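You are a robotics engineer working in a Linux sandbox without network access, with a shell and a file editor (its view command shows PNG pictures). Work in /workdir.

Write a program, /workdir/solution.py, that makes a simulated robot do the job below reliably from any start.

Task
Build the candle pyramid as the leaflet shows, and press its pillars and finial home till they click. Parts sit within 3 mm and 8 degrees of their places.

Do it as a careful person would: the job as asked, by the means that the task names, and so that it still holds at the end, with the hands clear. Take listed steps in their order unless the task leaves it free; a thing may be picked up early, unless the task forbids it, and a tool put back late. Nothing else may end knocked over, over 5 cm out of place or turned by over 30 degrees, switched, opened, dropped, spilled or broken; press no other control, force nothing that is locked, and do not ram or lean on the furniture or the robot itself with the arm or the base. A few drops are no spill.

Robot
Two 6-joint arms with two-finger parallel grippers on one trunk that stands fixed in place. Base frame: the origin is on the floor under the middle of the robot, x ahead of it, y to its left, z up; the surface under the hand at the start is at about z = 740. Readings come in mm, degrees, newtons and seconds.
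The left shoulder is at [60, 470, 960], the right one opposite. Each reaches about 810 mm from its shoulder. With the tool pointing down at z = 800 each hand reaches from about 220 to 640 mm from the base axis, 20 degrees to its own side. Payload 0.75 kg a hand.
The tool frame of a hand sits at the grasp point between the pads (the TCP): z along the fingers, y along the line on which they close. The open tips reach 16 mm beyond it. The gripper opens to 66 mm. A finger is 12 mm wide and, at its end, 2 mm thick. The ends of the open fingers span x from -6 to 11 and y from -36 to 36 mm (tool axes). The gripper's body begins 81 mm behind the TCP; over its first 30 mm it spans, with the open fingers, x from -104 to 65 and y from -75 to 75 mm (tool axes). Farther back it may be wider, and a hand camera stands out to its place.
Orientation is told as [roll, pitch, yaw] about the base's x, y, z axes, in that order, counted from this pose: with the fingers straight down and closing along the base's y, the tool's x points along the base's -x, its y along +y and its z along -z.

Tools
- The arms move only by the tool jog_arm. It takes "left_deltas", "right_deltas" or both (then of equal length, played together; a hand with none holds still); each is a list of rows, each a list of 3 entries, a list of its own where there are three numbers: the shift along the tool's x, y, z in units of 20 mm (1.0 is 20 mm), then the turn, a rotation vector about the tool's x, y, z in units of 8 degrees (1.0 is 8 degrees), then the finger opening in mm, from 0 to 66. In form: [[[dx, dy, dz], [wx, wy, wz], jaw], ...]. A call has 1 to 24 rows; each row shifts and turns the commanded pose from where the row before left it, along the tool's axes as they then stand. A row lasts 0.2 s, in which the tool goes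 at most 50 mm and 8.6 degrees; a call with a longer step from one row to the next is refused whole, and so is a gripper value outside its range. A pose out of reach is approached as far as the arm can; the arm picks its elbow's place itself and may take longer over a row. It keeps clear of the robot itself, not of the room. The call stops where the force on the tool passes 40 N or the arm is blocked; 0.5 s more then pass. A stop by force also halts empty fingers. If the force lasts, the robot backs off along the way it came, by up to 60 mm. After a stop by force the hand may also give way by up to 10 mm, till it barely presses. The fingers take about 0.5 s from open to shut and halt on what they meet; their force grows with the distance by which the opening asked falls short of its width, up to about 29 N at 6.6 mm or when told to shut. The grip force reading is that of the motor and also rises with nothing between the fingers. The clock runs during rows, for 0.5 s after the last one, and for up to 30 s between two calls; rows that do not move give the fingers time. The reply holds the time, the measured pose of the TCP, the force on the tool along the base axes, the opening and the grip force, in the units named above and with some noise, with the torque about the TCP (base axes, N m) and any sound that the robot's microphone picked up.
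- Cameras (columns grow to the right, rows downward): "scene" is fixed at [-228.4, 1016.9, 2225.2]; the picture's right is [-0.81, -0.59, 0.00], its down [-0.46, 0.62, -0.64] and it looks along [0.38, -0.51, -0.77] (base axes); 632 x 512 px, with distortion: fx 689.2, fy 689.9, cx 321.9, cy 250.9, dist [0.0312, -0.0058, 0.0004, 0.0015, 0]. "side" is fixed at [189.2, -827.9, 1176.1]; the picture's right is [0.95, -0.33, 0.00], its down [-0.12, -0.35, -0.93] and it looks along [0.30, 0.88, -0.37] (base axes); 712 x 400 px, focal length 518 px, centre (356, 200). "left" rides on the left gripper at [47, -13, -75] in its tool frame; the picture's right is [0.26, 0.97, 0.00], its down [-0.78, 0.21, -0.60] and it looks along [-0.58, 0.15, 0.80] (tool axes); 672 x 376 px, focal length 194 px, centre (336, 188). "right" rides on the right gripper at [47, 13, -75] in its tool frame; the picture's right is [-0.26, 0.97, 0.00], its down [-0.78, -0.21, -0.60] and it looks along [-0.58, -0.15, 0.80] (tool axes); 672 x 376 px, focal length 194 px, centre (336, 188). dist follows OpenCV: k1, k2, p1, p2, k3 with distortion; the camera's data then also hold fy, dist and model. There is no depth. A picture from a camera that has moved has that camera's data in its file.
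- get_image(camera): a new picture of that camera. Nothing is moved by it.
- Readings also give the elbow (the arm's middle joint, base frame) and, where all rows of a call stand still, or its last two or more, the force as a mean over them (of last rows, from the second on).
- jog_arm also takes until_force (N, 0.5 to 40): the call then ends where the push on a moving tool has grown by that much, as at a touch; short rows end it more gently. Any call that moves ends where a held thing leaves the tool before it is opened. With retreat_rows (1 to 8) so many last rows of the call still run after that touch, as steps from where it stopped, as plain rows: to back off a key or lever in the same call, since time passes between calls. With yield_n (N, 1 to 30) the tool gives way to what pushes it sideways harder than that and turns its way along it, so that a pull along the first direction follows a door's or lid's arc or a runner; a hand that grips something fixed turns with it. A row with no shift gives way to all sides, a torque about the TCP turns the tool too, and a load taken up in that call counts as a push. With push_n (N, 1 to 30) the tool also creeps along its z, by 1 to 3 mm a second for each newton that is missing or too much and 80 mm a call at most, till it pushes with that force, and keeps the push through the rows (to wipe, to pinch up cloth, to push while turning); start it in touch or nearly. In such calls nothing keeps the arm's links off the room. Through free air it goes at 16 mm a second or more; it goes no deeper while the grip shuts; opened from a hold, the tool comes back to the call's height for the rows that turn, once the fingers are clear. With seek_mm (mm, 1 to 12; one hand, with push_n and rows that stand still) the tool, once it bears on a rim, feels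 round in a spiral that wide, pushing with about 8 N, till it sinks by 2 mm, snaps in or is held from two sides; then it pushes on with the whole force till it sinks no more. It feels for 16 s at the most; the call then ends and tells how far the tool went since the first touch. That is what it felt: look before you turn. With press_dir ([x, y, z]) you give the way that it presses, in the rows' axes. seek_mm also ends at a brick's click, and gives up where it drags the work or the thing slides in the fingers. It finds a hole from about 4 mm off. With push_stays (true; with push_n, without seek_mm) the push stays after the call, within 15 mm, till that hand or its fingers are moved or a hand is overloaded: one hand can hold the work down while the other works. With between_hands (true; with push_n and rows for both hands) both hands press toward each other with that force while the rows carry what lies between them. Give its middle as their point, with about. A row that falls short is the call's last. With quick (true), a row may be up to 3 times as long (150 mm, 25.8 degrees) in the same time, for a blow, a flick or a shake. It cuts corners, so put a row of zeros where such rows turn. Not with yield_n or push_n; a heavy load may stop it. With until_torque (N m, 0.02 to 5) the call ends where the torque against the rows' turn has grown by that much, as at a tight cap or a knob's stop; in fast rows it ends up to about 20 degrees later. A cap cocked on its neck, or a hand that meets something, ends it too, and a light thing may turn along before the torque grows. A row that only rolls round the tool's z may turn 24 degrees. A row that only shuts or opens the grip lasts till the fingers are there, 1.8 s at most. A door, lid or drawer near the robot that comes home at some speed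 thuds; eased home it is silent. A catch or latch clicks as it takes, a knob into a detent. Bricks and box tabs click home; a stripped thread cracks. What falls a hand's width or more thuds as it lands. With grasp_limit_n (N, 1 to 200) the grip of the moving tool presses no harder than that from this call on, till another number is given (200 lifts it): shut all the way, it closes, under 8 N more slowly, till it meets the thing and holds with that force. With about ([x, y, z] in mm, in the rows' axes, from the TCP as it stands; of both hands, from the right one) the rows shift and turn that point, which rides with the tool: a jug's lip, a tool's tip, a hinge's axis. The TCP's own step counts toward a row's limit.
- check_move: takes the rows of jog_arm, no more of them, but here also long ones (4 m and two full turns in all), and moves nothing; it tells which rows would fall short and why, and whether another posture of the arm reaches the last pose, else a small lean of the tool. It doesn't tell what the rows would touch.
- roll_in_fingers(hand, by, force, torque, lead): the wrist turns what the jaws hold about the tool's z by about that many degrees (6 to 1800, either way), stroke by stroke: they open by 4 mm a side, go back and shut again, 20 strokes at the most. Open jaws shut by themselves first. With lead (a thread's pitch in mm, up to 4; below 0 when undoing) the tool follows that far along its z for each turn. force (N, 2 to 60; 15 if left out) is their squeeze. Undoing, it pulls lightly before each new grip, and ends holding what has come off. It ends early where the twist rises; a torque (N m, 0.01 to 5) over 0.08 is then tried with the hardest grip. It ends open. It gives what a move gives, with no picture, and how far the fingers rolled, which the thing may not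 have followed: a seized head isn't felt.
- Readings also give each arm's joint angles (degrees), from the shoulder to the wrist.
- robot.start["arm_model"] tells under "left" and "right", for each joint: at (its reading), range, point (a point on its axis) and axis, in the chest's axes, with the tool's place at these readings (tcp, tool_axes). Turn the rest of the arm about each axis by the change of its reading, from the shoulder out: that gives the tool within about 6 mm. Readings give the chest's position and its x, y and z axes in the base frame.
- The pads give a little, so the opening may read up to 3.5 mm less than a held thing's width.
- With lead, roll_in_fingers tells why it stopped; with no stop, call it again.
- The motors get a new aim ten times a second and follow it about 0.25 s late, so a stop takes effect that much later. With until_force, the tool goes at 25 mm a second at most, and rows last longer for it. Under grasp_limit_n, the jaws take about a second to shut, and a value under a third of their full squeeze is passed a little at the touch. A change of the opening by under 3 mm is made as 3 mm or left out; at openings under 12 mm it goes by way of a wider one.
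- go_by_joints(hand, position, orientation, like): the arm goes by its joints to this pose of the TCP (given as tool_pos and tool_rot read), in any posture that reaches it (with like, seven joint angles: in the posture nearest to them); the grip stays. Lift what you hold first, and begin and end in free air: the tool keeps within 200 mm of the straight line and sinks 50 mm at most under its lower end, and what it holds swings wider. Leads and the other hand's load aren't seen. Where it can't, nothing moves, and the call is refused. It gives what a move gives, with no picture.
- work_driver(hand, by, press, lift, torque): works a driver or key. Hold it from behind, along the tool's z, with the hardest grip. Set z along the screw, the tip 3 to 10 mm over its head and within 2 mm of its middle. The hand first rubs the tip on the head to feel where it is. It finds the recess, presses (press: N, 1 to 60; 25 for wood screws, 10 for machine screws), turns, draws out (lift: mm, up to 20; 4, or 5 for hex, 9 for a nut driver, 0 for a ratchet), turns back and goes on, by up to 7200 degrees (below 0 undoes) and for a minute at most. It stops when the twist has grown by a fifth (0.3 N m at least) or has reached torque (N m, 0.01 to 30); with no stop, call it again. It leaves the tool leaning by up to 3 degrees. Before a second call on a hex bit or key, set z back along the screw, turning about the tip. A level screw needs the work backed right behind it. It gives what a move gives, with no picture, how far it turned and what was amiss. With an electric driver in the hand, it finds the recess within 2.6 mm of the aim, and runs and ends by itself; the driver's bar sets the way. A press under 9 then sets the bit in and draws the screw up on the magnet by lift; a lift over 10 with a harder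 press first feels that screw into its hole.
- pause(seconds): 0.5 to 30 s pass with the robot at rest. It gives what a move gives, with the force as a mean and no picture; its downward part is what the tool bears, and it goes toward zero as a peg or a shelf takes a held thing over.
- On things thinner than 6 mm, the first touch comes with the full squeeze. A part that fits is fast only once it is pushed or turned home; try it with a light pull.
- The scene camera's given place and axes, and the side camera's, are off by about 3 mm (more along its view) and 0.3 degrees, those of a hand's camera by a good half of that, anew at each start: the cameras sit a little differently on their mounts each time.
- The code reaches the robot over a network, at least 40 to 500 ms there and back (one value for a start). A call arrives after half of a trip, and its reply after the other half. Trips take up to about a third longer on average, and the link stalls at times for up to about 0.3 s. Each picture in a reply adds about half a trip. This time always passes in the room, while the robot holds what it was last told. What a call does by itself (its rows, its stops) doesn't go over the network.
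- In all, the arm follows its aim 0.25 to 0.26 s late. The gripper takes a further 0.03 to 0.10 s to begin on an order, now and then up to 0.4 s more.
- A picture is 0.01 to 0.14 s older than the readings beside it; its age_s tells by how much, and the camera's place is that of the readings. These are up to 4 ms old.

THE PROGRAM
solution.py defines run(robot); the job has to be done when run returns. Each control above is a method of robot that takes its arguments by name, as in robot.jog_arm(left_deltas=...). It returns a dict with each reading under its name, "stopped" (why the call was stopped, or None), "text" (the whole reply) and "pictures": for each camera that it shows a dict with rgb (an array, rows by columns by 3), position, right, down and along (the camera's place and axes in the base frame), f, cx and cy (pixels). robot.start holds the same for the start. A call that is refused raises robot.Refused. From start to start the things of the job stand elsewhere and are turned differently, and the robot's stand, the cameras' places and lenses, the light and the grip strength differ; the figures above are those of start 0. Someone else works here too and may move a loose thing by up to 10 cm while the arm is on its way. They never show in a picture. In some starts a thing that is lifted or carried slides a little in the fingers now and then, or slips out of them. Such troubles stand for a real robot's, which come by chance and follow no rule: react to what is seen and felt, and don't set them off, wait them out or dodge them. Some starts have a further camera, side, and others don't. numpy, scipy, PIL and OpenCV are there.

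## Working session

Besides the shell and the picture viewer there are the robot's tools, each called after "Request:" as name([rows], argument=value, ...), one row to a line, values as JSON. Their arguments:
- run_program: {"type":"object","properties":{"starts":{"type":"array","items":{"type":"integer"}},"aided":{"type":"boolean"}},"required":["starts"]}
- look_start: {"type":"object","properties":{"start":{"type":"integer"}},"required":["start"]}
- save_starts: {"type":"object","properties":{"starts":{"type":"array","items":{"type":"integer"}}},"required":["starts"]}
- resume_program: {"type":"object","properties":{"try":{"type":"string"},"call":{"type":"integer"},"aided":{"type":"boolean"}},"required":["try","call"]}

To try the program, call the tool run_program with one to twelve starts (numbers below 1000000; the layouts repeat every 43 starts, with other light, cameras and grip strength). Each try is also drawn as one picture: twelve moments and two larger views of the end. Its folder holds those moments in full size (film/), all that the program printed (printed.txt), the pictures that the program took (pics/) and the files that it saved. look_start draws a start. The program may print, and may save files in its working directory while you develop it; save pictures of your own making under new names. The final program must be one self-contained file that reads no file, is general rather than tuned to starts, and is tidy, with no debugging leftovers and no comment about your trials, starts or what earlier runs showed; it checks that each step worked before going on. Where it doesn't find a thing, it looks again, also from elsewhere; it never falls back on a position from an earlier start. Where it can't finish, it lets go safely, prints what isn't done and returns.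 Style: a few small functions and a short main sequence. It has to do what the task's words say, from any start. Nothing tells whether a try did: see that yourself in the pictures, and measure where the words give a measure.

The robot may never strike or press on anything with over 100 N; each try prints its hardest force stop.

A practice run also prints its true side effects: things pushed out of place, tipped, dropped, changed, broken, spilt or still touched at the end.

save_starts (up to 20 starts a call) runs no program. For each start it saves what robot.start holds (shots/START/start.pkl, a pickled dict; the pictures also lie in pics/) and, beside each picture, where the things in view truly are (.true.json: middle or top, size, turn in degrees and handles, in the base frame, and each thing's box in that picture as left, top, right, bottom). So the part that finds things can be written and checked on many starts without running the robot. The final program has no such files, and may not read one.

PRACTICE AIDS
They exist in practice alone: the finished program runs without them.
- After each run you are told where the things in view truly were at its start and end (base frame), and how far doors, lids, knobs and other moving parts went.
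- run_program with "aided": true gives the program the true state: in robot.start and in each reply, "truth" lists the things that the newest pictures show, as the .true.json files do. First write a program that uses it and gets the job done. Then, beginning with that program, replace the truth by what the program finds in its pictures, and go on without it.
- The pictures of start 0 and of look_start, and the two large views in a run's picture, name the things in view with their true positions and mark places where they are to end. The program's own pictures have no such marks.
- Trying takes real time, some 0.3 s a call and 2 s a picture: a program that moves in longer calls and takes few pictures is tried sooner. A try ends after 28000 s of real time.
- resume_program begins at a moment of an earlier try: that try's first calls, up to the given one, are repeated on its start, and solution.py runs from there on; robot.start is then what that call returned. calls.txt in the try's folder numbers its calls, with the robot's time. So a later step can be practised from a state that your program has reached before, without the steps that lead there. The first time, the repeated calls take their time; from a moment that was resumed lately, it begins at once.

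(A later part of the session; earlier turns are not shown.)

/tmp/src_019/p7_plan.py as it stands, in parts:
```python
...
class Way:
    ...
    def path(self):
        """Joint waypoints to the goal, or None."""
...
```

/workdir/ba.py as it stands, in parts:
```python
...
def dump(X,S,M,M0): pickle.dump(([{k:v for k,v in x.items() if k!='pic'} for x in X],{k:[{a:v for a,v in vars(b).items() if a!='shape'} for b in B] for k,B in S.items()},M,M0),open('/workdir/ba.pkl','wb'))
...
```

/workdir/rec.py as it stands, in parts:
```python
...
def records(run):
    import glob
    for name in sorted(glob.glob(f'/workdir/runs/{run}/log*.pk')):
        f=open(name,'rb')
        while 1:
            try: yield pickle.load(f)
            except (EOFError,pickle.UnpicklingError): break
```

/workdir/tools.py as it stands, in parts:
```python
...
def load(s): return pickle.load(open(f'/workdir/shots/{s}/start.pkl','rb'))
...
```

View /workdir/v/a.png

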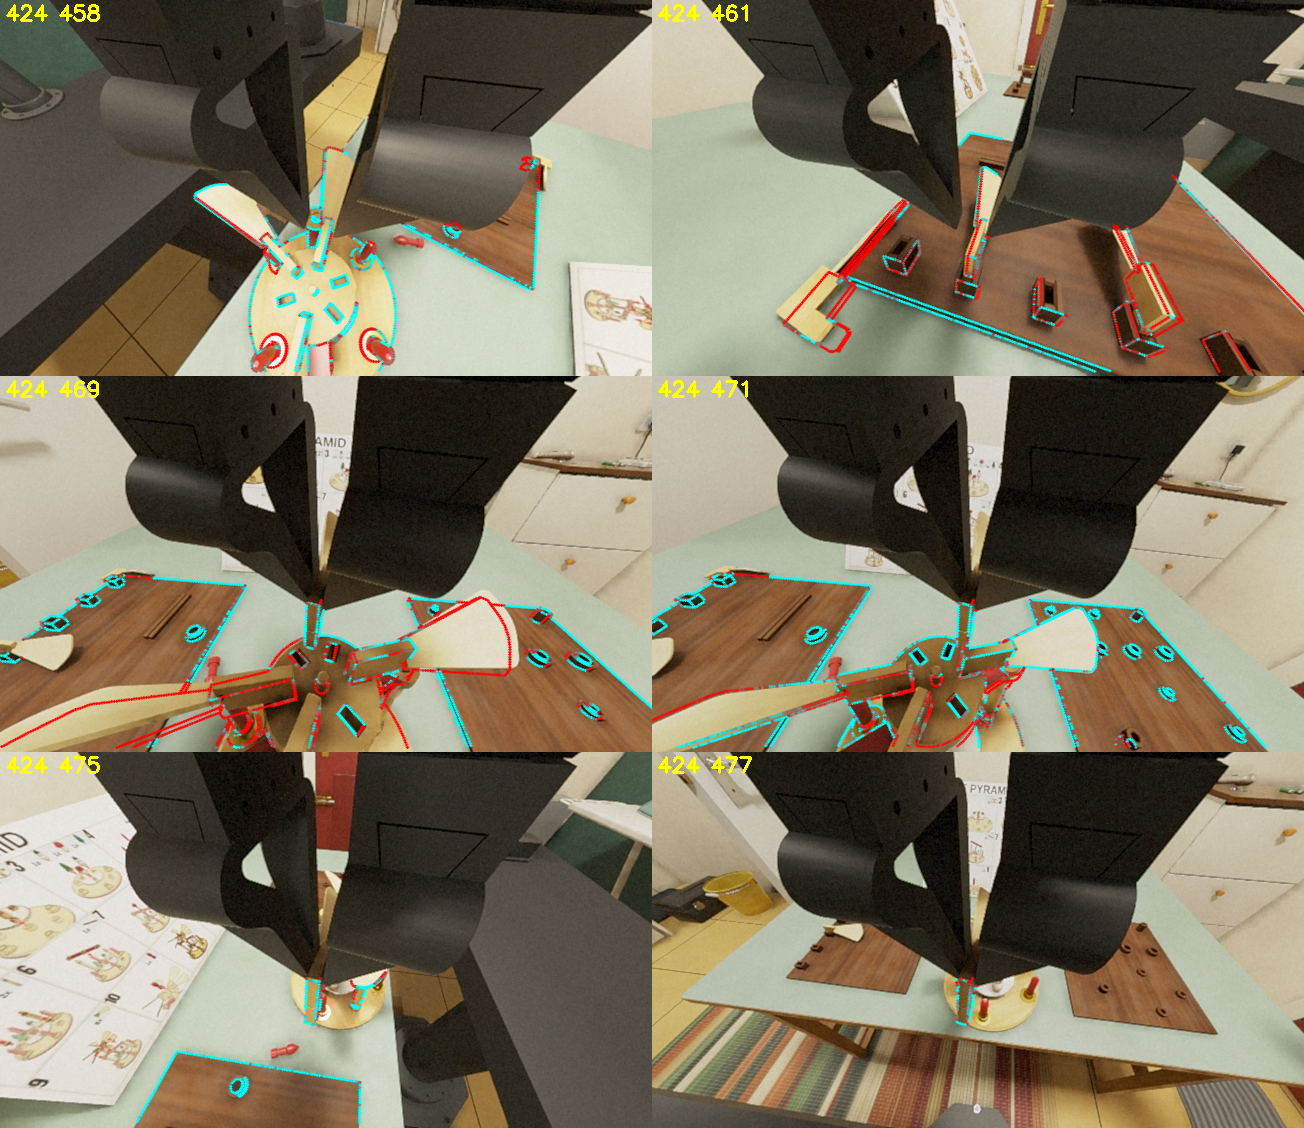

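```bash
cd /workdir; export OMP_NUM_THREADS=1 OPENBLAS_NUM_THREADS=1; cat > /tmp/g2.py <<'E'
import sys,glob,pickle;sys.path.insert(0,'/workdir')
import numpy as np
from rec import records
np.set_printoptions(precision=2,suppress=True,linewidth=200)
out=[]
for d in sorted(glob.glob('/workdir/runs/01[89]_start*')):
    run=d.split('/')[-1];last=None
    for r in records(run):
        if r['name']=='jog_arm' and 'reply' in r: last=r
        if r['name']=='note' and r['what']=='go':
            k=list(last['args'])[0];R=last['reply']
            out.append(dict(run=run,n=r['n'],side=r['side'],error=r['error'],q=r['q'],free=r['free'],held=r['held'],rows=len(last['args'][k]),force=R[r['side']+'_contact_force'],aim=r['aim'],t=R['t'],last=np.array(last['args'][k][-1][0]+last['args'][k][-1][1]),text=R['text'].split('\n')[0][:80]))
pickle.dump(out,open('/tmp/go.pk','wb'))
E
python3 /tmp/g2.py; python3 - <<'E'
import pickle,numpy as np
np.set_printoptions(precision=1,suppress=True,linewidth=200)
G=pickle.load(open('/tmp/go.pk','rb'));F=[g for g in G if g['free']]
e=np.array([g['error'] for g in F]);q=np.array([g['q'] for g in F]);t=q+e
print(len(F),'astray',(abs(e).max(1)>1.5).sum())
for a in range(25,75,5):
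    m=(t[:,2]>=a)&(t[:,2]<a+5)
    if m.any(): print(a,m.sum(),'mean err',e[m].mean(0),'rms',np.sqrt((e[m]**2).mean(0)).round(2),'astray',(abs(e[m]).max(1)>1.5).sum())
for g in F:
    if abs(g['error']).max()>2.2 and g['run'].startswith('019'): print(g['run'][9:],g['n'],g['side'][0],g['rows'],g['held'],'q',g['q'].round(),'e',g['error'],g['force'])
E
```

```text
5694 astray 80
25 30 mean err [-0.  0. -0. -0.  0. -0.] rms [0.1 0.7 1.3 0.2 0.8 0.2] astray 9
30 65 mean err [ 0.  -0.1  0.1  0.  -0.   0. ] rms [0.1 0.4 0.8 0.2 0.5 0.2] astray 7
35 157 mean err [ 0.  0. -0. -0.  0.  0.] rms [0.1 0.4 0.9 0.2 0.5 0.2] astray 10
40 248 mean err [ 0. -0.  0. -0. -0.  0.] rms [0.2 0.3 0.6 0.2 0.4 0.2] astray 7
45 347 mean err [ 0.   0.  -0.1  0.   0.   0. ] rms [0.1 0.3 0.6 0.2 0.4 0.2] astray 4
50 342 mean err [-0.  0. -0. -0. -0. -0.] rms [0.1 0.4 0.5 0.2 0.3 0.3] astray 6
55 486 mean err [ 0. -0.  0. -0. -0.  0.] rms [0.1 0.3 0.5 0.2 0.3 0.3] astray 4
60 429 mean err [-0. -0. -0. -0. -0.  0.] rms [0.1 0.3 0.4 0.2 0.3 0.3] astray 6
65 412 mean err [-0.  0.  0.  0. -0.  0.] rms [0.2 0.3 0.4 0.3 0.3 0.3] astray 5
70 427 mean err [ 0. -0. -0.  0. -0. -0.] rms [0.2 0.2 0.4 0.2 0.3 0.3] astray 2
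396 461 l 3 None q [-60.  48.  32.  10.  99.  94.] e [ 0.   0.9 -2.2  0.1  1.5  0.1] [-3.7, 7.6, -1.8]
398 227 r 4 candle q [55. 69. 22.  4. 56. -9.] e [ 0.  -1.4  2.9  0.4 -2.2 -0.5] [4.0, 3.5, -2.8]
414 528 l 3 vane q [ -50.   47.   32.   -4.   98. -147.] e [ 0.1  1.7 -3.6 -0.1  1.4 -0.4] [-5.2, 4.9, -2.3]
414 590 l 4 None q [-56.  50.  27.   2. 102. 137.] e [ 0.2  0.9 -2.3 -0.1  1.4 -0. ] [-2.9, 5.6, -1.2]
422 553 l 19 vane q [-44.  43.  57. -34.  34. -31.] e [ 0.3 -0.7  1.5 -1.8 -0.7  2.4] [7.4, -6.2, -0.5]
424 468 l 13 vane q [-54.  45.  42.  13.  83. -42.] e [-0.7  1.7 -5.7 -0.8  2.9  0.8] [-0.2, 3.0, -3.1]
```

```bash
cd /workdir; wc -l src/*; cat src/p8_shop*
```

```text
    65 src/p1_geo.py
   117 src/p2_shapes.py
    58 src/p3_parts.txt
   105 src/p3z_nodes.py
   206 src/p4_view.py
   237 src/p5_arm.py
   300 src/p6_fit.py
   330 src/p7_plan.py
   355 src/p8_shop.py
   736 src/p9_skills.py
  2509 total
# ---------------------------------------------------------------- the workshop

LOOSE_KINDS = ["base", "turntable", "hub"] + ["vane"] * 6 + ["fir", "toadstool", "snowman", "finial"]
ON_STANDS = {
    "right board": [("candle", shift(*at)) for at in CANDLE_STANDS] + [("pillar", shift(*at)) for at in PILLAR_STANDS]
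    + [("spindle", shift(*SPINDLE_STAND))],
    "left board": [("yoke", shift(0, 0, 8))],
}
SURVEY = [(370, 155, 945, -15, -10), (330, 165, 945, -30, 0), (500, 240, 945, -100, -35),
          (550, 430, 950, -105, -20), (385, 570, 945, -90, 25), (315, 550, 945, -65, 50)]
PARKED = (300, 500, 990, -20, 10)
LEAFLET_FOOT = 5.0
FLAT = (10, 10, 0.05, 0.02, 0.02, 3)
ROUGHLY = (2.5, 2.5, 1, 3, 3, 3)
NUDGE = (5, 5, 2, 8, 8, 8)
SLIP = (4, 0.4, 6, 3, 12, 3)
SPIN = (0.3, 0.3, 0.1, 0.5, 0.5, 3)
SEEN, FAINT, BORNE_OUT, WELL_BORNE_OUT = 18, 0.19, 0.27, 0.42


def own_side(arm, x, y, z, heading, tilt):
    """The tool pose that is given for the left arm, mirrored for the right one."""
    sign = 1 if arm.side == "left" else -1
    return tool_pose(x, sign * y, z, sign * heading, tilt)


def laid_flat(T):
    return shift(*T[:2, 3], TABLE_Z) @ turn("z", bearing(T[:3, 0]))


def pooled(scores, bodies):
    """How many edge points of these bodies a view should show, and the share that it bears out."""
    counts, shares = np.array([scores.get(body, (0, 0.0)) for body in bodies]).T
    return counts.sum(), counts @ shares / max(counts.sum(), 1)


@contextlib.contextmanager
def turned_by(body, angle):
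    before = body.local
    body.local = before @ turn("z", angle)
    try:
        yield
    finally:
        body.local = before


class Workshop:
    """The two arms, and what is known of the things on the table."""

    def __init__(self, robot):
        self.belief = Belief()
        self.arms = [Arm(robot, side, self.belief) for side in ("right", "left")]
        self.things, self.missing, self.outline = [], [], None

    @property
    def bodies(self):
        """The things whose places are known."""
        return [body for body in self.things if not any(link in self.missing for link in body.lineage())]

    def all(self, kind):
        return [body for body in self.things if body.kind == kind]

    def one(self, kind):
        return self.all(kind)[0]

    def other(self, arm):
        return self.arms[1 - self.arms.index(arm)]

    def around(self, arm):
        """All that an arm's camera may see."""
        return self.bodies + arm.fingers + self.other(arm).fingers + [self.other(arm).palm]

    def obstacles(self, *without):
        """All known things but these, and what sits on them."""
        return Obstacles([body for body in self.bodies if not any(link in without for link in body.lineage())])

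    def in_the_way(self, arm):
        """All that a hand and its load have to keep clear of."""
        return Obstacles([body for body in self.around(arm) if body.parent is not arm.tool])

    def settle(self, body, parent, T, sigma, frame=None):
        """Take a thing to be at this pose, on this parent."""
        self.belief.attach(body, parent, T, sigma, frame)
        if body in self.missing:
            self.missing.remove(body)
        if body not in self.things:
            self.things.append(body)
        return body

    def lose(self, body):
        body.local, body.parent, body.seat = body.T, None, None
        if body not in self.missing:
            self.missing.append(body)

    def travel(self, arm, T, opening=None):
        """Move a hand to a pose round the known things, after the other one has got out of the way."""
        other = self.other(arm)
        if abs(other.tool.T[1, 3]) < 420 and not other.held:
            self.go(other, own_side(other, *PARKED))
        if opening is not None:
            arm.opening = opening
        self.go(arm, T)

    def go(self, arm, T):
        goal = arm.joints_for(T)
        path = Way(arm, goal, self.in_the_way(arm)).path()
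        if path is None:
            raise Trouble("no free way")
        arm.follow(path)

    def fit(self, view, wanted):
        """Correct the belief by a view of these bodies; returns how well it shows each of them."""
        bodies = self.around(view.arm)
        refine(self.belief, view, view.arm.camera, bodies, wanted)
        return matches(view, bodies, wanted)

    def look(self, arm):
        """Take a picture and correct the belief by the things that are where they were thought to be."""
        view = arm.view(arm.picture(), arm.q)
        wanted = [body for body in self.bodies if body.kind != "leaflet"
                  and np.linalg.norm(body.middle - view.T[:3, 3]) < 300 + body.shape.radius] + arm.fingers
        saved = self.belief.save()
        view.scores = self.fit(view, wanted)
        doubted = [body for body, (count, share) in view.scores.items() if count >= SEEN and share < FAINT + 0.03]
        if doubted:
            self.belief.restore(saved)
            self.fit(view, [body for body in wanted if body not in doubted])
            view.scores = matches(view, self.around(arm), wanted)
        dev_look(self, arm, view, doubted)  #dev
        return view

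    def family(self, body):
        """A body and all that it carries."""
        return [other for other in self.bodies if body in other.lineage()] or [body]

    def confirm(self, view, body, sigma, frame=None):
        """Whether a view doesn't speak against a body, if need be after letting it have moved within these spreads."""
        count, share = pooled(view.scores, self.family(body))
        if count < SEEN or share > WELL_BORNE_OUT:
            return True
        return self.try_moved(view, body, np.eye(4), sigma, frame) or share > (FAINT if body.parent else BORNE_OUT)

    def try_moved(self, view, body, change, sigma, frame=None):
        """Take a body to have moved by about this change, if the view then fits clearly better."""
        family = self.family(body)
        saved, before = self.belief.save(), pooled(view.scores, family)[1]
        start = body.local = body.local @ change
        self.belief.loosen(body, sigma, frame)
        count, share = pooled(self.fit(view, family), family)
        toppled = not body.parent and angle_between(start[2, :3], body.local[2, :3]) > 18
        better = share > max(before + 0.04, 0.31) + 4 / (count + 1) and not toppled
        log("moved?", body.kind, count, round(before, 2), "->", round(share, 2), "YES" * int(better), step_between(saved[1][self.belief.nodes.index(body)]["local"], body.local))  #dev
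        if better:
            view.scores = matches(view, self.around(view.arm), list({*view.scores, *family} & {*self.around(view.arm)}))
        else:
            self.belief.restore(saved)
            view.T = view.arm.camera.T
        return better

    def follow_spin(self, view, body):
        """Find out whether a round body has spun; by whole steps of its pattern only if what it carries is missed."""
        family, period = self.family(body), PERIODS[body.kind]

        def try_turns(yaws, enough):
            def shown(yaw):
                with turned_by(body, yaw):
                    scores = matches(view, self.around(view.arm), family, 2.0)
                return sum(count * (min(share, enough) - 0.3) for count, share in scores.values())
            if yaw := max(yaws, key=shown):
                self.try_moved(view, body, turn("z", yaw), SPIN)
        count, share = pooled(view.scores, family)
        if count >= SEEN and share < 0.55:
            try_turns(range(-period // 2, period // 2, 5), 1)
        scores = [view.scores.get(part, (0, 0)) for part in family]
        if pooled(view.scores, family)[1] > BORNE_OUT and any(count > 3 * SEEN and share < FAINT for count, share in scores):
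            try_turns(range(0, 360, period), 0.35)

    def track(self, view, body):
        """Whether a view bears out a body, after allowing for it and what carries it to have shifted or turned."""
        for arm in self.arms:
            if arm.held is body:
                return self.confirm(view, body, SLIP if arm is view.arm else np.maximum(SLIP, 4), arm.tool.T @ arm.grip.pads)
        root = body.lineage()[-1]
        steady = root.kind not in SUPPORTS or self.confirm(view, root, np.multiply(FLAT, 0.7))
        for link in body.lineage():
            if link.kind in ("turntable", "hub") or self.family(link) == self.all("base"):
                self.follow_spin(view, link)
        if body.kind in SUPPORTS or pooled(view.scores, self.family(body))[0] < SEEN:
            return steady
        return self.confirm(view, body, np.multiply(NUDGE, 0.5 if body.parent else 1), shift(*body.middle))

    def turn_round(self, view, body):
        """Whether a view shows a loose thing to lie the other way round; if so, it is taken to lie that way."""
        if body.parent or body.kind not in TWINS:
            return False
        others, views = [other for other in self.bodies if other is not body], self.placed([view])
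        same, score = best_fit(body.kind, [body.T], views, others)
        found, score = better_twin(same, score, views, others, 0.25)
        if found is same or score < GOOD_FIT:
            return False
        self.settle(body, None, found.T, ROUGHLY, shift(*found.middle))
        return True

    def look_at(self, point, distance, arms=None):
        """Views of a point from several sides, each as soon as it is taken."""
        for arm in arms or [min(self.arms, key=lambda arm: np.linalg.norm(arm.stand.T[:3, 3] - point))]:
            for swing, tilt in ((-45, 5), (0, -15), (45, 5)):
                T = tool_pose(0, 0, 0, bearing(point - arm.stand.T[:3, 3]) + swing, tilt)
                stops = [shift(*point - T[:3, :3] @ [-0.7 * way, 0, 0.7 * way] + UP * rise) @ T
                         for way, rise in ((distance, 0), (distance, 50), (1.5 * distance, 0), (distance, 110))]
                obstacles = self.obstacles(arm.held)
                stop = next((T for T in stops if strain(arm.joints_for(T)) < 3 and hand_clearance(arm, T, obstacles) > 20), None)
                if stop is not None:
                    with contextlib.suppress(Trouble):
                        self.travel(arm, stop, None if arm.held else 66)
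                        yield self.look(arm)

    def look_across(self, arm, point):
        """The other hand's view of a point near a hand, from across that hand's line of sight; None if there is none."""
        other, obstacles = self.other(arm), self.in_the_way(self.other(arm))
        sight, stops, costs = bearing(point - arm.camera.T[:3, 3]), [], []
        for heading, slope, distance, swing, tilt in itertools.product(
                range(0, 360, 15), (25, 35, 45), (170, 210, 260), (-40, -20, 0, 20, 40), (0, 20, 40)):
            eye = point - distance * tool_pose(0, 0, 0, heading, 90 - slope)[:3, 2]
            stops.append(tool_pose(*eye, heading + swing, tilt) @ shift(*-other.camera.local[:3, 3]))
            costs.append(distance / 60 + abs(swing) / 40 + 5 * math.cos(math.radians(heading - sight)) ** 2)

        def hindrance(k):
            line = np.linspace(point, apply(stops[k], other.camera.local[:3, 3]), 60)[7:]
            free = all(body.shape.gaps(apply(inverse(body.T), line), 3).min() > 2
                       for body in self.around(other) if body not in [arm.held] + other.fingers)
            free &= hand_shape(66).gaps(apply(inverse(stops[k]), line[np.linalg.norm(line - line[-1], axis=1) > 30])).min() > 6
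            return 0.0 if free and hand_clearance(other, stops[k] @ shift(-15, 0, 15), obstacles) > 20 \
                and hand_clearance(other, stops[k], obstacles) > 20 else np.inf
        cost, k = cheapest(costs + strain(other.joints_for(np.array(stops))), hindrance, 1)
        log("  across", round(cost, 1), k is not None and (round(bearing(point - apply(stops[k], other.camera.local[:3, 3])) - sight), stops[k][:3, 3].round()))  #dev
        if cost > 9:
            return None
        if np.linalg.norm(other.tool.T[:3, 3] - stops[k][:3, 3]) > 10:
            other.opening = 66
            self.go(other, stops[k])
        return self.look(other)

    def look_again(self, body):
        """Look from several sides where a thing last was; if it isn't clearly there, search the table round there."""
        x, y = np.clip(body.middle[:2], (280, -520), (620, 520))
        root, views = body.lineage()[-1], []
        for view in self.look_at(np.array([x, y, TABLE_Z if body in self.missing else body.middle[2]]), 200):
            views.append(view)
            count, share = view.scores.get(body, (0, 0))
            if count >= SEEN and (body.parent or body.kind in SUPPORTS or share > 0.5) and self.track(view, body):
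                return
        if views:
            self.lose(body if any(pooled(view.scores, self.family(root))[1] > 0.2 for view in views) else root)
            self.search(views, (x - 200, x + 200, y - 200, y + 200))

    def find_missing(self):
        """Search all over the table for the missing things; returns whether none is left missing."""
        for distance in (200, 140):
            if self.missing:
                spots = [(x, y, TABLE_Z) for y in (-400, -150, 150, 400) for x in (350, 560)]
                self.search([view for spot in spots for view in self.look_at(np.array(spot), distance)])
        return not self.missing

    def survey(self, offset):
        """Look over the table with both hands, calibrate the arms and find the things."""
        self.things = [Body(kind, np.eye(4)) for kind in LOOSE_KINDS]
        self.missing = list(self.things)
        right, left = self.arms
        left.follow([left.joints_for(own_side(left, 330, 260, 1000, -30, 0))])
        views = []
        for arm in self.arms:
            shots = []
            for stop in SURVEY:
                arm.follow([arm.joints_for(own_side(arm, *np.add(stop, offset)))])
                shots.append((arm.picture(), arm.q))
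            arm.gain = table_gain([picture for picture, _ in shots])
            views += [arm.view(*shot) for shot in shots]
        for arm in self.arms:
            self.find_board(arm, [view for view in views if view.arm is arm])
        self.outline = Sweep(self.placed(views), self.bodies, (100, 900, -900, 900), 1).table_outline()
        self.search([view for view in views if view.arm is left], (200, 800, -300, 340), ["base"])
        for view in views[::-1]:
            own = self.one(view.arm.side + " board")
            self.refit(view, [body for body in self.bodies if own not in body.lineage()])
        self.find_leaflet(self.placed(views))
        self.find_standing_vanes(views)
        self.search(views)

    def refit(self, view, wanted):
        """Correct the belief by an earlier view."""
        now = view.arm.q
        view.arm.assume(view.q)
        scores = self.fit(view, wanted)
        view.arm.assume(now)
        return scores

    @staticmethod
    def placed(views):
        return [view.arm.place(view) for view in views]

    def find_board(self, arm, views):
        """Find the board on an arm's side, and calibrate the arm on it."""
        kind = arm.side + " board"
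        area = (200, 780, 0, 640) if arm.side == "left" else (200, 780, -660, 0)
        board = Body(kind, np.eye(4))
        for body in [board] + [Body(part, at, board) for part, at in ON_STANDS[kind]]:
            self.settle(body, body.parent, body.T, (0.4, 0.4, 0.1, 0.7, 0.7, 0.5))
        saved = self.belief.save()
        for T in Sweep(views, [], area, 3).guesses(kind, 4):
            self.belief.restore(saved)
            self.settle(board, None, T, np.multiply(FLAT, (2, 2, 1, 1, 1, 1.7)))
            scores = [pooled(self.refit(view, self.family(board) + arm.fingers), self.family(board)) for view in views]
            log(kind, [round(share, 2) for _, share in scores])  #dev
            if np.median([share for _, share in scores]) > 0.33:
                return
        self.belief.restore(saved)
        raise Trouble(f"the {kind} isn't in sight")

    def find_leaflet(self, views):
        guess = Sweep(views, self.bodies, (520, 920, -350, 400)).guesses("leaflet", 1)[0]
        guesses = [shift(x, 0, LEAFLET_FOOT) @ laid_flat(guess) @ turn("z", share * bearing(guess[:3, 0]))
                   for x in (0, -15, -30) for share in (0, -1)]
        self.things.append(best_fit("leaflet", guesses, views, self.bodies)[0])

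    def find_standing_vanes(self, views):
        board = self.one("left board")
        for vane, stand in zip(self.all("vane"), VANE_STANDS):
            found, score = best_fit("vane", [board.T @ stand], views, self.bodies)
            log("stand", round(score, 2), step_between(np.eye(4), inverse(board.T @ stand) @ found.T))  #dev
            if score > GOOD_FIT and np.abs(step_between(board.T @ stand, found.T)).max() < 8:
                self.settle(vane, board, board.T @ stand, (1, 0.5, 1.2, 2, 2, 2))

    def on_table(self, xy, margin):
        """Whether places lie on the table, in front of the leaflet."""
        free = depth_inside(self.outline, xy) > margin
        for leaflet in self.all("leaflet"):
            x, y = np.moveaxis((xy - leaflet.T[:2, 3]) @ leaflet.T[:2, :2], -1, 0)
            free &= (x < -margin) | (np.abs(y) > 215 + margin)
        return free

    def search(self, views, area=SEARCH_AREA, kinds=None):
        """Look for the missing things in these views."""
        sweep = Sweep(self.placed(views), self.bodies, area)
        for body in [body for body in self.missing if kinds is None or body.kind in kinds]:
            sweep.allowed = self.on_table(sweep.xy, 80 if body.kind == "base" else 0)
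            found = sweep.locate(body, views, self.bodies)
            log("found", body.kind, found and found.middle.round(), found and found.T[2, :3].round(2))  #dev
            if found and body.kind in SUPPORTS:
                flipped = found.T[:3, 0] @ body.T[:3, 0] < 0
                self.settle(body, None, laid_flat(found.T) @ turn("z", 180 * flipped), FLAT)
            elif found:
                self.settle(body, None, found.T, ROUGHLY, shift(*found.middle))
```

```bash
cd /workdir; sed -n 1,380p src/p9_skills.py
```

```text
# ---------------------------------------------------------------- picking and placing

IN_HAND = (0.8, 0.3, 0.8, 1.2, 2.5, 1.2)
PLAY = {"base": (1.2, 1.2, 0, 0, 0, 0.8), "turntable": (0.2, 0.2, 0.1, 0.5, 0.5, 7), "pillar": (0, 0, 0, 0.3, 0.3, 0),
        "yoke": (0.6, 0.6, 0.1, 0.3, 0.3, 0.3), "hub": (0.3, 0.3, 0.1, 1, 1, 7)}
STANDING = ("turntable", "hub", "yoke", "candle")
SETBACKS = 3
PECKS = [(0, 0), (0, 0), (0, 0), (-1, 0), (1, 0), (0, 0), (0, 1), (0, -1), (-1.8, 0), (1.8, 0)]
PRESS_FORCES = (8, 14, 20, 25, 30, 34)


def close_in(shop, plan, part):
    """Bring the open fingers round a part under the camera's eye."""
    arm, grip = plan.arm, plan.grip
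    arm.work = part
    arm.failures.append(part.T @ grip.T)
    shop.travel(arm, exits(part.T @ grip.T)[0], grip.opening)
    for distance in (16, 0):
        view = shop.look(arm)
        log("  near", part.kind, view.scores.get(part), step_between(arm.tool.T, part.T @ grip.T))  #dev
        if distance and shop.turn_round(view, part):
            raise Trouble("it lies the other way round")
        if not shop.track(view, part):
            raise Trouble("it isn't where it was", part)
        arm.grip = grip
        arm.slide(part.T @ grip.T @ shift(0, 0, -distance), 120 if distance else 50)
    for allowed in (1.6, 2.2, 6):
        log("  close", step_between(np.eye(4), inverse(arm.tool.T) @ part.T @ grip.T))  #dev
        if np.linalg.norm(apply(inverse(arm.tool.T), (part.T @ grip.T)[:3, 3]) * (0.8, 1.2, 0.7)) < allowed:
            return
        arm.slide(part.T @ grip.T, 50)
    raise Trouble("the fingers are held up")


def back_off(arm):
    """Open the fingers and draw them back."""
    arm.set_opening(arm.grip.opening)
    arm.held = arm.grip = None
    arm.slide(exits(arm.tool.T)[0])


def grasp(shop, plan, part):
    """Shut the fingers on a part."""
    arm, grip = plan.arm, plan.grip
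    if not arm:
        raise Trouble("no grip would do", part)
    close_in(shop, plan, part)
    arm.setbacks = 0
    arm.set_opening(0)
    log("  width", arm.width, arm.grip.width)  #dev
    if arm.empty or abs(arm.width + 1 - grip.width) > 3.5 * grip.play:
        raise Trouble("the grip missed")


def take_hold(shop, arm, part):
    """Take a grasped part to ride with the hand, centred between the fingers."""
    grip, pads = arm.grip, arm.tool.T @ arm.grip.pads
    aside = (inverse(pads) @ part.T @ grip.T @ grip.pads)[1, 3]
    T = shift(*-aside * pads[:3, 1]) @ part.T @ grip.T @ inverse(grip.held)
    shop.settle(part, arm.tool, T, np.multiply(IN_HAND, grip.play), pads)
    arm.held, part.seat, part.clicked = part, None, False


def pick(shop, plan, part):
    """Grip a part and lift it."""
    arm, stand, rest = plan.arm, part.parent, part.local
    lift = max(LIFT, ENTRY[part.kind] + 10) if shop.one("base") in part.lineage() else LIFT
    grasp(shop, plan, part)
    take_hold(shop, arm, part)
    start = arm.tool.T
    arm.slide(shift(0, 0, lift) @ start, 90, free=False)
    view = watch(shop, arm)
    if stand and not shop.track(view, stand) and pooled(view.scores, shop.family(stand))[1] < 0.12:
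        arm.slide(start, 40, free=False)
        shop.settle(part, stand, stand.T @ rest, np.multiply(NUDGE, 0.3))
        arm.held = None
        raise Trouble("its stand came along", part)
    arm.failures.clear()


def give_up_hold(arm, reason):
    """Stop the step; the held part has to be laid down and gripped anew."""
    arm.setbacks = SETBACKS
    raise Trouble(reason)


def watch(shop, arm, target=None):
    """Look at the held part and at what it is going onto; follow it if it has slid in the fingers."""
    part, pads = arm.held, arm.tool.T @ arm.grip.pads
    shop.belief.loosen(part, np.multiply(IN_HAND, 0.2), pads)
    before = part.local  #dev
    view = shop.look(arm)
    if arm.empty:
        raise Trouble("it slipped out of the fingers")
    if not (shop.track(view, part) or find_in_hand(shop, view, arm) or not target or watch_across(shop, arm)):
        give_up_hold(arm, "it has shifted in the fingers")
    if target and target.kind == "hub" and view.scores.get(target, (0,))[0] < 2 * SEEN:
        give_up_hold(arm, "it hides the hub")
    log("  held", view.scores.get(part), step_between(before @ shift(*part.shape.middle), part.local @ shift(*part.shape.middle)), arm.width, view.scores.get(target))  #dev
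    if target and not shop.track(view, target):
        raise Trouble(f"the {target.kind} isn't where it was", target)
    return view


def watch_across(shop, arm):
    """Let the other hand's camera tell how far the held part is from this hand's camera; returns whether it saw it."""
    part, pads = arm.held, arm.tool.T @ arm.grip.pads
    shop.belief.loosen(part, IN_HAND, pads)
    before = inverse(shop.one("base").T) @ part.T  #dev
    with contextlib.suppress(Trouble):
        view = shop.look_across(arm, part.T[:3, 3] + 5 * UP)
        if view:
            seen = shop.track(view, part) or find_in_hand(shop, view, arm)
            d = step_between(shop.one("base").T @ before, part.T); sight = unit((part.T[:3, 3] - arm.camera.T[:3, 3]) * [1, 1, 0]); M = np.array([sight, np.cross(UP, sight), UP])  #dev
            log("  ACROSS", part.kind, view.scores.get(part), M @ d[:3], M @ d[3:])  #dev
            return seen
    return False


def find_in_hand(shop, view, arm):
    """Find a held part again that has slid or swung far in the fingers."""
    part, pads = arm.held, arm.tool.T @ arm.grip.pads
    swings = [turn("y", angle) for angle in (0, 20, -20, 45, -45)] + [turn("x", angle) for angle in (20, -20)]
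    for drop, swing in itertools.product((0, 8, 16), swings):
        T = shift(0, 0, -drop) @ pads @ swing @ inverse(pads) @ part.T
        if shop.try_moved(view, part, inverse(part.T) @ T, SLIP, pads):
            return True
    return False


def hand_over(shop, giver, seats):
    """Let the other hand take a roughly held vane, by its root if it can then put it in; returns that hand."""
    part, taker = giver.held, shop.other(giver)
    obstacles, hold = shop.obstacles(part), giver.grip.but(held=inverse(part.local))
    plan = plan_onward(taker, part, seats, obstacles, hold)
    if plan.cost > AWKWARD:
        plan = plan_relay(taker, hold)
    log("  onward", taker.side, round(plan.cost, 2), plan.arm and (plan.grip.width, (plan.grip.T @ plan.grip.pads)[:3, 3], plan.grip.T[:3, 2], hands_apart(hold, plan.grip)))  #dev
    meeting = plan_meeting(giver, taker, plan.grip, obstacles) if plan.cost < AWKWARD + 2 else None
    if meeting is None:
        give_up_hold(giver, "the hands can't meet")
    shop.travel(giver, meeting @ hold.held)
    watch(shop, giver)
    shop.belief.loosen(giver.tool, (3, 3, 3, 1, 1, 1))
    grasp(shop, plan, part)
    take_hold(shop, taker, part)
    shop.belief.loosen(part, np.multiply(IN_HAND, 1.5), taker.tool.T @ plan.grip.pads)
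    taker.failures.clear()
    giver.held = None
    back_off(giver)
    view = shop.look(giver)
    shop.track(view, part)
    log("  given", view.scores.get(part))  #dev
    watch(shop, taker)
    return taker


def carry(shop, arm, places, target):
    """Bring the held part over the place that suits the hold best; returns its index and the part's turn there."""
    part = arm.held
    height = ENTRY[part.kind] + HOVER if target else LIFT
    visits = Visits(arm, arm.grip.but(T=inverse(part.local)), part, equal_poses(part, places), height)
    end = visits.best(shop.obstacles(part))[1]
    if end is None:
        return None
    k = min(range(len(places)), key=lambda k: np.linalg.norm(places[k][:3, 3] - end[:3, 3]))
    log("  carry", k, arm.joints_for(end @ inverse(part.local)).round())  #dev
    shop.travel(arm, end @ shift(0, 0, height) @ inverse(part.local))
    watch(shop, arm, target)
    return k, inverse(places[k]) @ end


def feel(shop, arm, target, mouth):
    """Use a blocked part's touch on the rim of its mouth to tell how far away its foot is; returns whether it is there."""
    part, belief = arm.held, shop.belief
    unsettle(shop)
    belief.loosen(part, (1.5, 0.3, 1.5, 0.5, 1.5, 0.5), arm.tool.T @ arm.grip.pads)
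    belief.loosen(arm.tool, (0.5, 0.5, 0.5, 0.2, 0.2, 0.2))
    before = (inverse(mouth()) @ part.T)[:3, 3]  #dev
    watch(shop, arm, target)
    foot, gap = part.T[:3, 3], (part.T - mouth())[2, 3]
    seen = (inverse(mouth()) @ part.T)[:3, 3]  #dev
    if -2.5 < gap < 4.5:
        belief.measure((belief.sensitivity(part, foot) - belief.sensitivity(target, foot))[2], -gap, 0.5)
    log("  FELT", part.kind, before, seen, (inverse(mouth()) @ part.T)[:3, 3], inverse(mouth())[:3, :3] @ unit(foot - arm.camera.T[:3, 3]))  #dev
    belief.loosen(arm.tool, (0.5, 0.5, 0.5, 0.2, 0.2, 0.2))
    return -2.5 < gap < 4.5


def thread(shop, arm, target, place, height, last):
    """Get the held part into the mouth of a hole that lies this high over its place, in light pecks.

    A peck goes down in stages, each with the lag that shows a block. Through the last mouth it goes to the bottom.
    """
    part, on_rim = arm.held, True
    stages = [(4, 2.6), (8.5, 3.5)] if height > 12 else [(4, 2.6)]
    stages += [(height + 2.5, 8 if part.kind in PRESS_GRIPS else 6)] * last

    def mouth():
        return place() @ shift(0, 0, height)

    def move(aim, speed=80, free=False):
        """Move the part's foot to this offset from the mouth; returns by how much it misses that."""
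        goal = shift(*aim) @ mouth()
        if np.linalg.norm((goal - part.T)[:2, 3]) > 12:
            raise Trouble("its place has moved")
        arm.slide(goal @ inverse(part.local), speed, free)
        log("  at", aim, step_between(goal, part.T), arm.force)  #dev
        return part.T[:3, 3] - goal[:3, 3]
    for peck, (ahead, across) in enumerate(PECKS):
        sight = unit((part.T[:3, 3] - arm.camera.T[:3, 3]) * [1, 1, 0])
        aim = ahead * sight + across * np.cross(UP, sight)
        for tries, rise in enumerate((8, 4, 3.6, 3.2, 3.2, 3.2)):
            miss = move(aim + UP * rise, free=rise + height > ENTRY[part.kind])
            if miss[2] > 8 and arm.force[2] > 6:
                raise Trouble("something is in the way", target)
            if tries < 2:
                watch(shop, arm, target)
                if not tries and (peck in (2, 5) or not on_rim and peck < 2):
                    watch_across(shop, arm)
                miss = (part.T - mouth())[:3, 3] - aim
            if tries and np.linalg.norm(miss[:2]) < 0.45 + 0.1 * tries:
                break
        if all(move(aim - UP * depth, 40)[2] < lag for depth, lag in stages):
            return
        log("  BLOCKED", part.kind, (ahead, across), round((part.T - mouth())[2, 3], 1))  #dev
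        on_rim = feel(shop, arm, target, mouth)
    raise Trouble("it doesn't go in")


def let_go(shop, arm, part):
    """Leave a part where it is taken to be; returns whether it is then seen there."""
    arm.held = None
    back_off(arm)
    view = shop.look(arm)
    seen = shop.track(view, part)
    log("  left", view.scores.get(part), seen)  #dev
    return seen


def unsettle(shop):
    """Allow for the pyramid having been moved a little by a touch."""
    for body in shop.family(shop.one("base")):
        shop.belief.loosen(body, PLAY.get(body.kind, np.zeros(6)))


def holder(shop, part):
    return next((arm for arm in shop.arms if arm.held is part), None)


def set_down(shop, part, *choices):
    """Take a held part to a place on the table from the first list that will do, or else put it down as it is held."""
    arm = holder(shop, part)
    for places in (*choices, places_as_held(shop, part)):
        if chosen := places and carry(shop, arm, places, None):
            break
    else:
        raise Trouble("there is no place to put it down")
    place = places[chosen[0]] @ chosen[1]
    arm.slide(shift(0, 0, 6) @ place @ inverse(part.local), 80)
    arm.slide(shift(0, 0, -3) @ place @ inverse(part.local), 40, free=False)
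    shop.settle(part, None, part.T, (1, 1, 1, 3, 3, 3), shift(*part.middle))
    if not let_go(shop, arm, part):
        raise Trouble("it didn't stay where it was put", part)


def free_spots(shop, part):
    """A few spots for a part that are well clear of the other things."""
    xy = np.mgrid[300:620:20, -480:481:20].reshape(2, -1).T
    others = np.vstack([apply(body.T, body.shape.skin(8)[0]) for body in shop.bodies if body is not part])
    room = cKDTree(others[others[:, 2] > BOARD_Z + 1, :2]).query(xy)[0] - part.shape.radius
    ways = 0.9 * part.shape.radius * (np.array(list(np.ndindex(3, 3))) - 1)
    floors = [floor_heights(shop.bodies, xy + way) for way in ways]
    room[(np.ptp(floors, axis=0) > 0) | (floors[4] > BOARD_Z) | ~shop.on_table(xy, part.shape.radius + 15)] = -1
    worth = np.minimum(room, 50) + np.minimum(np.linalg.norm(xy - shop.one("base").T[:2, 3], axis=1), 260) / 3
    worth -= np.linalg.norm(xy - part.middle[:2], axis=1) / 15 + np.abs(xy[:, 0] - 420) / 10
    if arm := holder(shop, part):
        worth -= np.maximum(np.linalg.norm(xy - arm.stand.T[:2, 3], axis=1) - 460, 0) / 2
    spots = []
    for _ in range(3):
        k = np.where(room > 4, worth, -np.inf).argmax()
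        spots += [shift(*xy[k], floors[4][k])] if room[k] > 4 else []
        room[np.linalg.norm(xy - xy[k], axis=1) < 90] = -1
    return spots


def resting_places(shop, part):
    """Poses in which a part could be put down and would stay."""
    places = [spot @ T for spot in free_spots(shop, part) for T in resting_poses(part.kind, 45)]
    if part.kind == "vane":
        return [T for T in places if T[2, 1] < -0.95]
    return [T for T in places if (T[2, 2] > 0.99) == (part.kind in STANDING) or part.kind == "finial"]


def places_as_held(shop, part):
    """Poses in which a held part or the fingertips would just touch the table, with the hand pointing down."""
    places = []
    for heading, tilt, roll in itertools.product(range(0, 360, 45), (0, 25), (-35, 0, 35)):
        tool = tool_pose(0, 0, 0, heading, tilt) @ turn("x", roll)
        T = tool @ part.local
        low = min(apply(T, part.shape.vertices)[:, 2].min(), apply(tool, hand_shape(40).vertices)[:, 2].min() - 4)
        places.append(shift(*-apply(T, part.shape.middle)[:2], -low) @ T)
    return [spot @ T for spot in free_spots(shop, part) for T in places]


def obstacles_with(shop, part, *more):
    """All known things but a part, and these further ones."""
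    return Obstacles([body for body in shop.bodies if body is not part] + list(more))


def plan_aside(shop, part, places, *more):
    """The best plan for laying a part in one of some places, by any grip, if these further things stood in the way."""
    return plan_transfer(shop.arms, part, places, obstacles_with(shop, part, *more), ANY_GRIPS[part.kind])


def handy_places(shop, part, places, seats=None):
    """Those places from which a part is easily taken to one of some seats, or else picked up beside the pyramid."""
    obstacles = shop.obstacles(part) if seats else obstacles_with(shop, part, Body("pyramid", shop.one("base").T))
    grips = [grip for grip in passing_grips() if grip.cost < 0.5] if part.kind == "vane" else None
    costs = [plan_transfer(shop.arms, Body(part.kind, T), seats or [T], obstacles, grips).cost for T in places]
    return [T for T, cost in zip(places, costs) if cost < min(min(costs) + 1.5, AWKWARD)]


def lay_handier(shop, part, seats):
    """Lay a part down so that it can better be taken to one of some seats; returns whether there was such a way."""
    places = resting_places(shop, part)
    handy = handy_places(shop, part, places, seats)
    for options, limit in ((handy, AWKWARD + 2), (places, 2 * AWKWARD), ([part.T], np.inf)) if handy else ():
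        plan = plan_aside(shop, part, options)
        log("  handier", part.kind, len(options), "of", len(places), round(plan.cost, 2), plan.arm and plan.grip.width)  #dev
        if plan.cost < limit:
            pick(shop, plan, part)
            set_down(shop, part, handy, places)
            return True
    return False


def stand_up(shop, part):
    """Stand a lying part on its foot, or else lay it handier for that."""
    places = [T for T in resting_places(shop, part) if T[2, 2] > 0.99]
    plan = plan_aside(shop, part, places)
    log("  stand up", round(plan.cost, 2), plan.arm and (plan.arm.side, (plan.grip.T @ plan.grip.pads)[:3, 3], plan.grip.T[:3, 2]))  #dev
    if plan.cost < AWKWARD or not lay_handier(shop, part, places):
        pick(shop, plan, part)
        set_down(shop, part, places)


def hemmed_in(shop, part):
    """Whether a loose part can be taken now, but hardly once the pyramid stands beside it."""
    base = shop.one("base")
    if part.parent or np.linalg.norm(part.middle - base.middle) > 240:
        return False
    places = resting_places(shop, part)
    now, later = (plan_aside(shop, part, places, *more).cost for more in ([], [Body("pyramid", base.T)]))
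    return later > max(now + 2, AWKWARD)


def lay_aside(shop, part):
    """Lay a part somewhere that is well clear of the other things."""
    places = resting_places(shop, part)
    handy = handy_places(shop, part, places)
    if not holder(shop, part):
        plan = plan_aside(shop, part, handy) if handy else Plan()
        pick(shop, plan if plan.cost < AWKWARD else plan_aside(shop, part, places), part)
    set_down(shop, part, handy, places)


def clear_way(shop, part):
    """Lay aside a thing that keeps the hands from a part; returns whether there was such a thing."""
    loose = [body for body in shop.bodies if body.kind in SEATS and body.seat is None and body is not part]
    for other in sorted(loose, key=lambda body: np.linalg.norm(body.middle - part.middle))[:4]:
        if (plan_transfer(shop.arms, part, [part.T], shop.obstacles(part, other), ANY_GRIPS[part.kind]).arm
                and plan_aside(shop, other, resting_places(shop, other)).arm):
            log("  clear", other.kind)  #dev
            lay_aside(shop, other)
            return True
    return False


# ---------------------------------------------------------------- the pyramid
```

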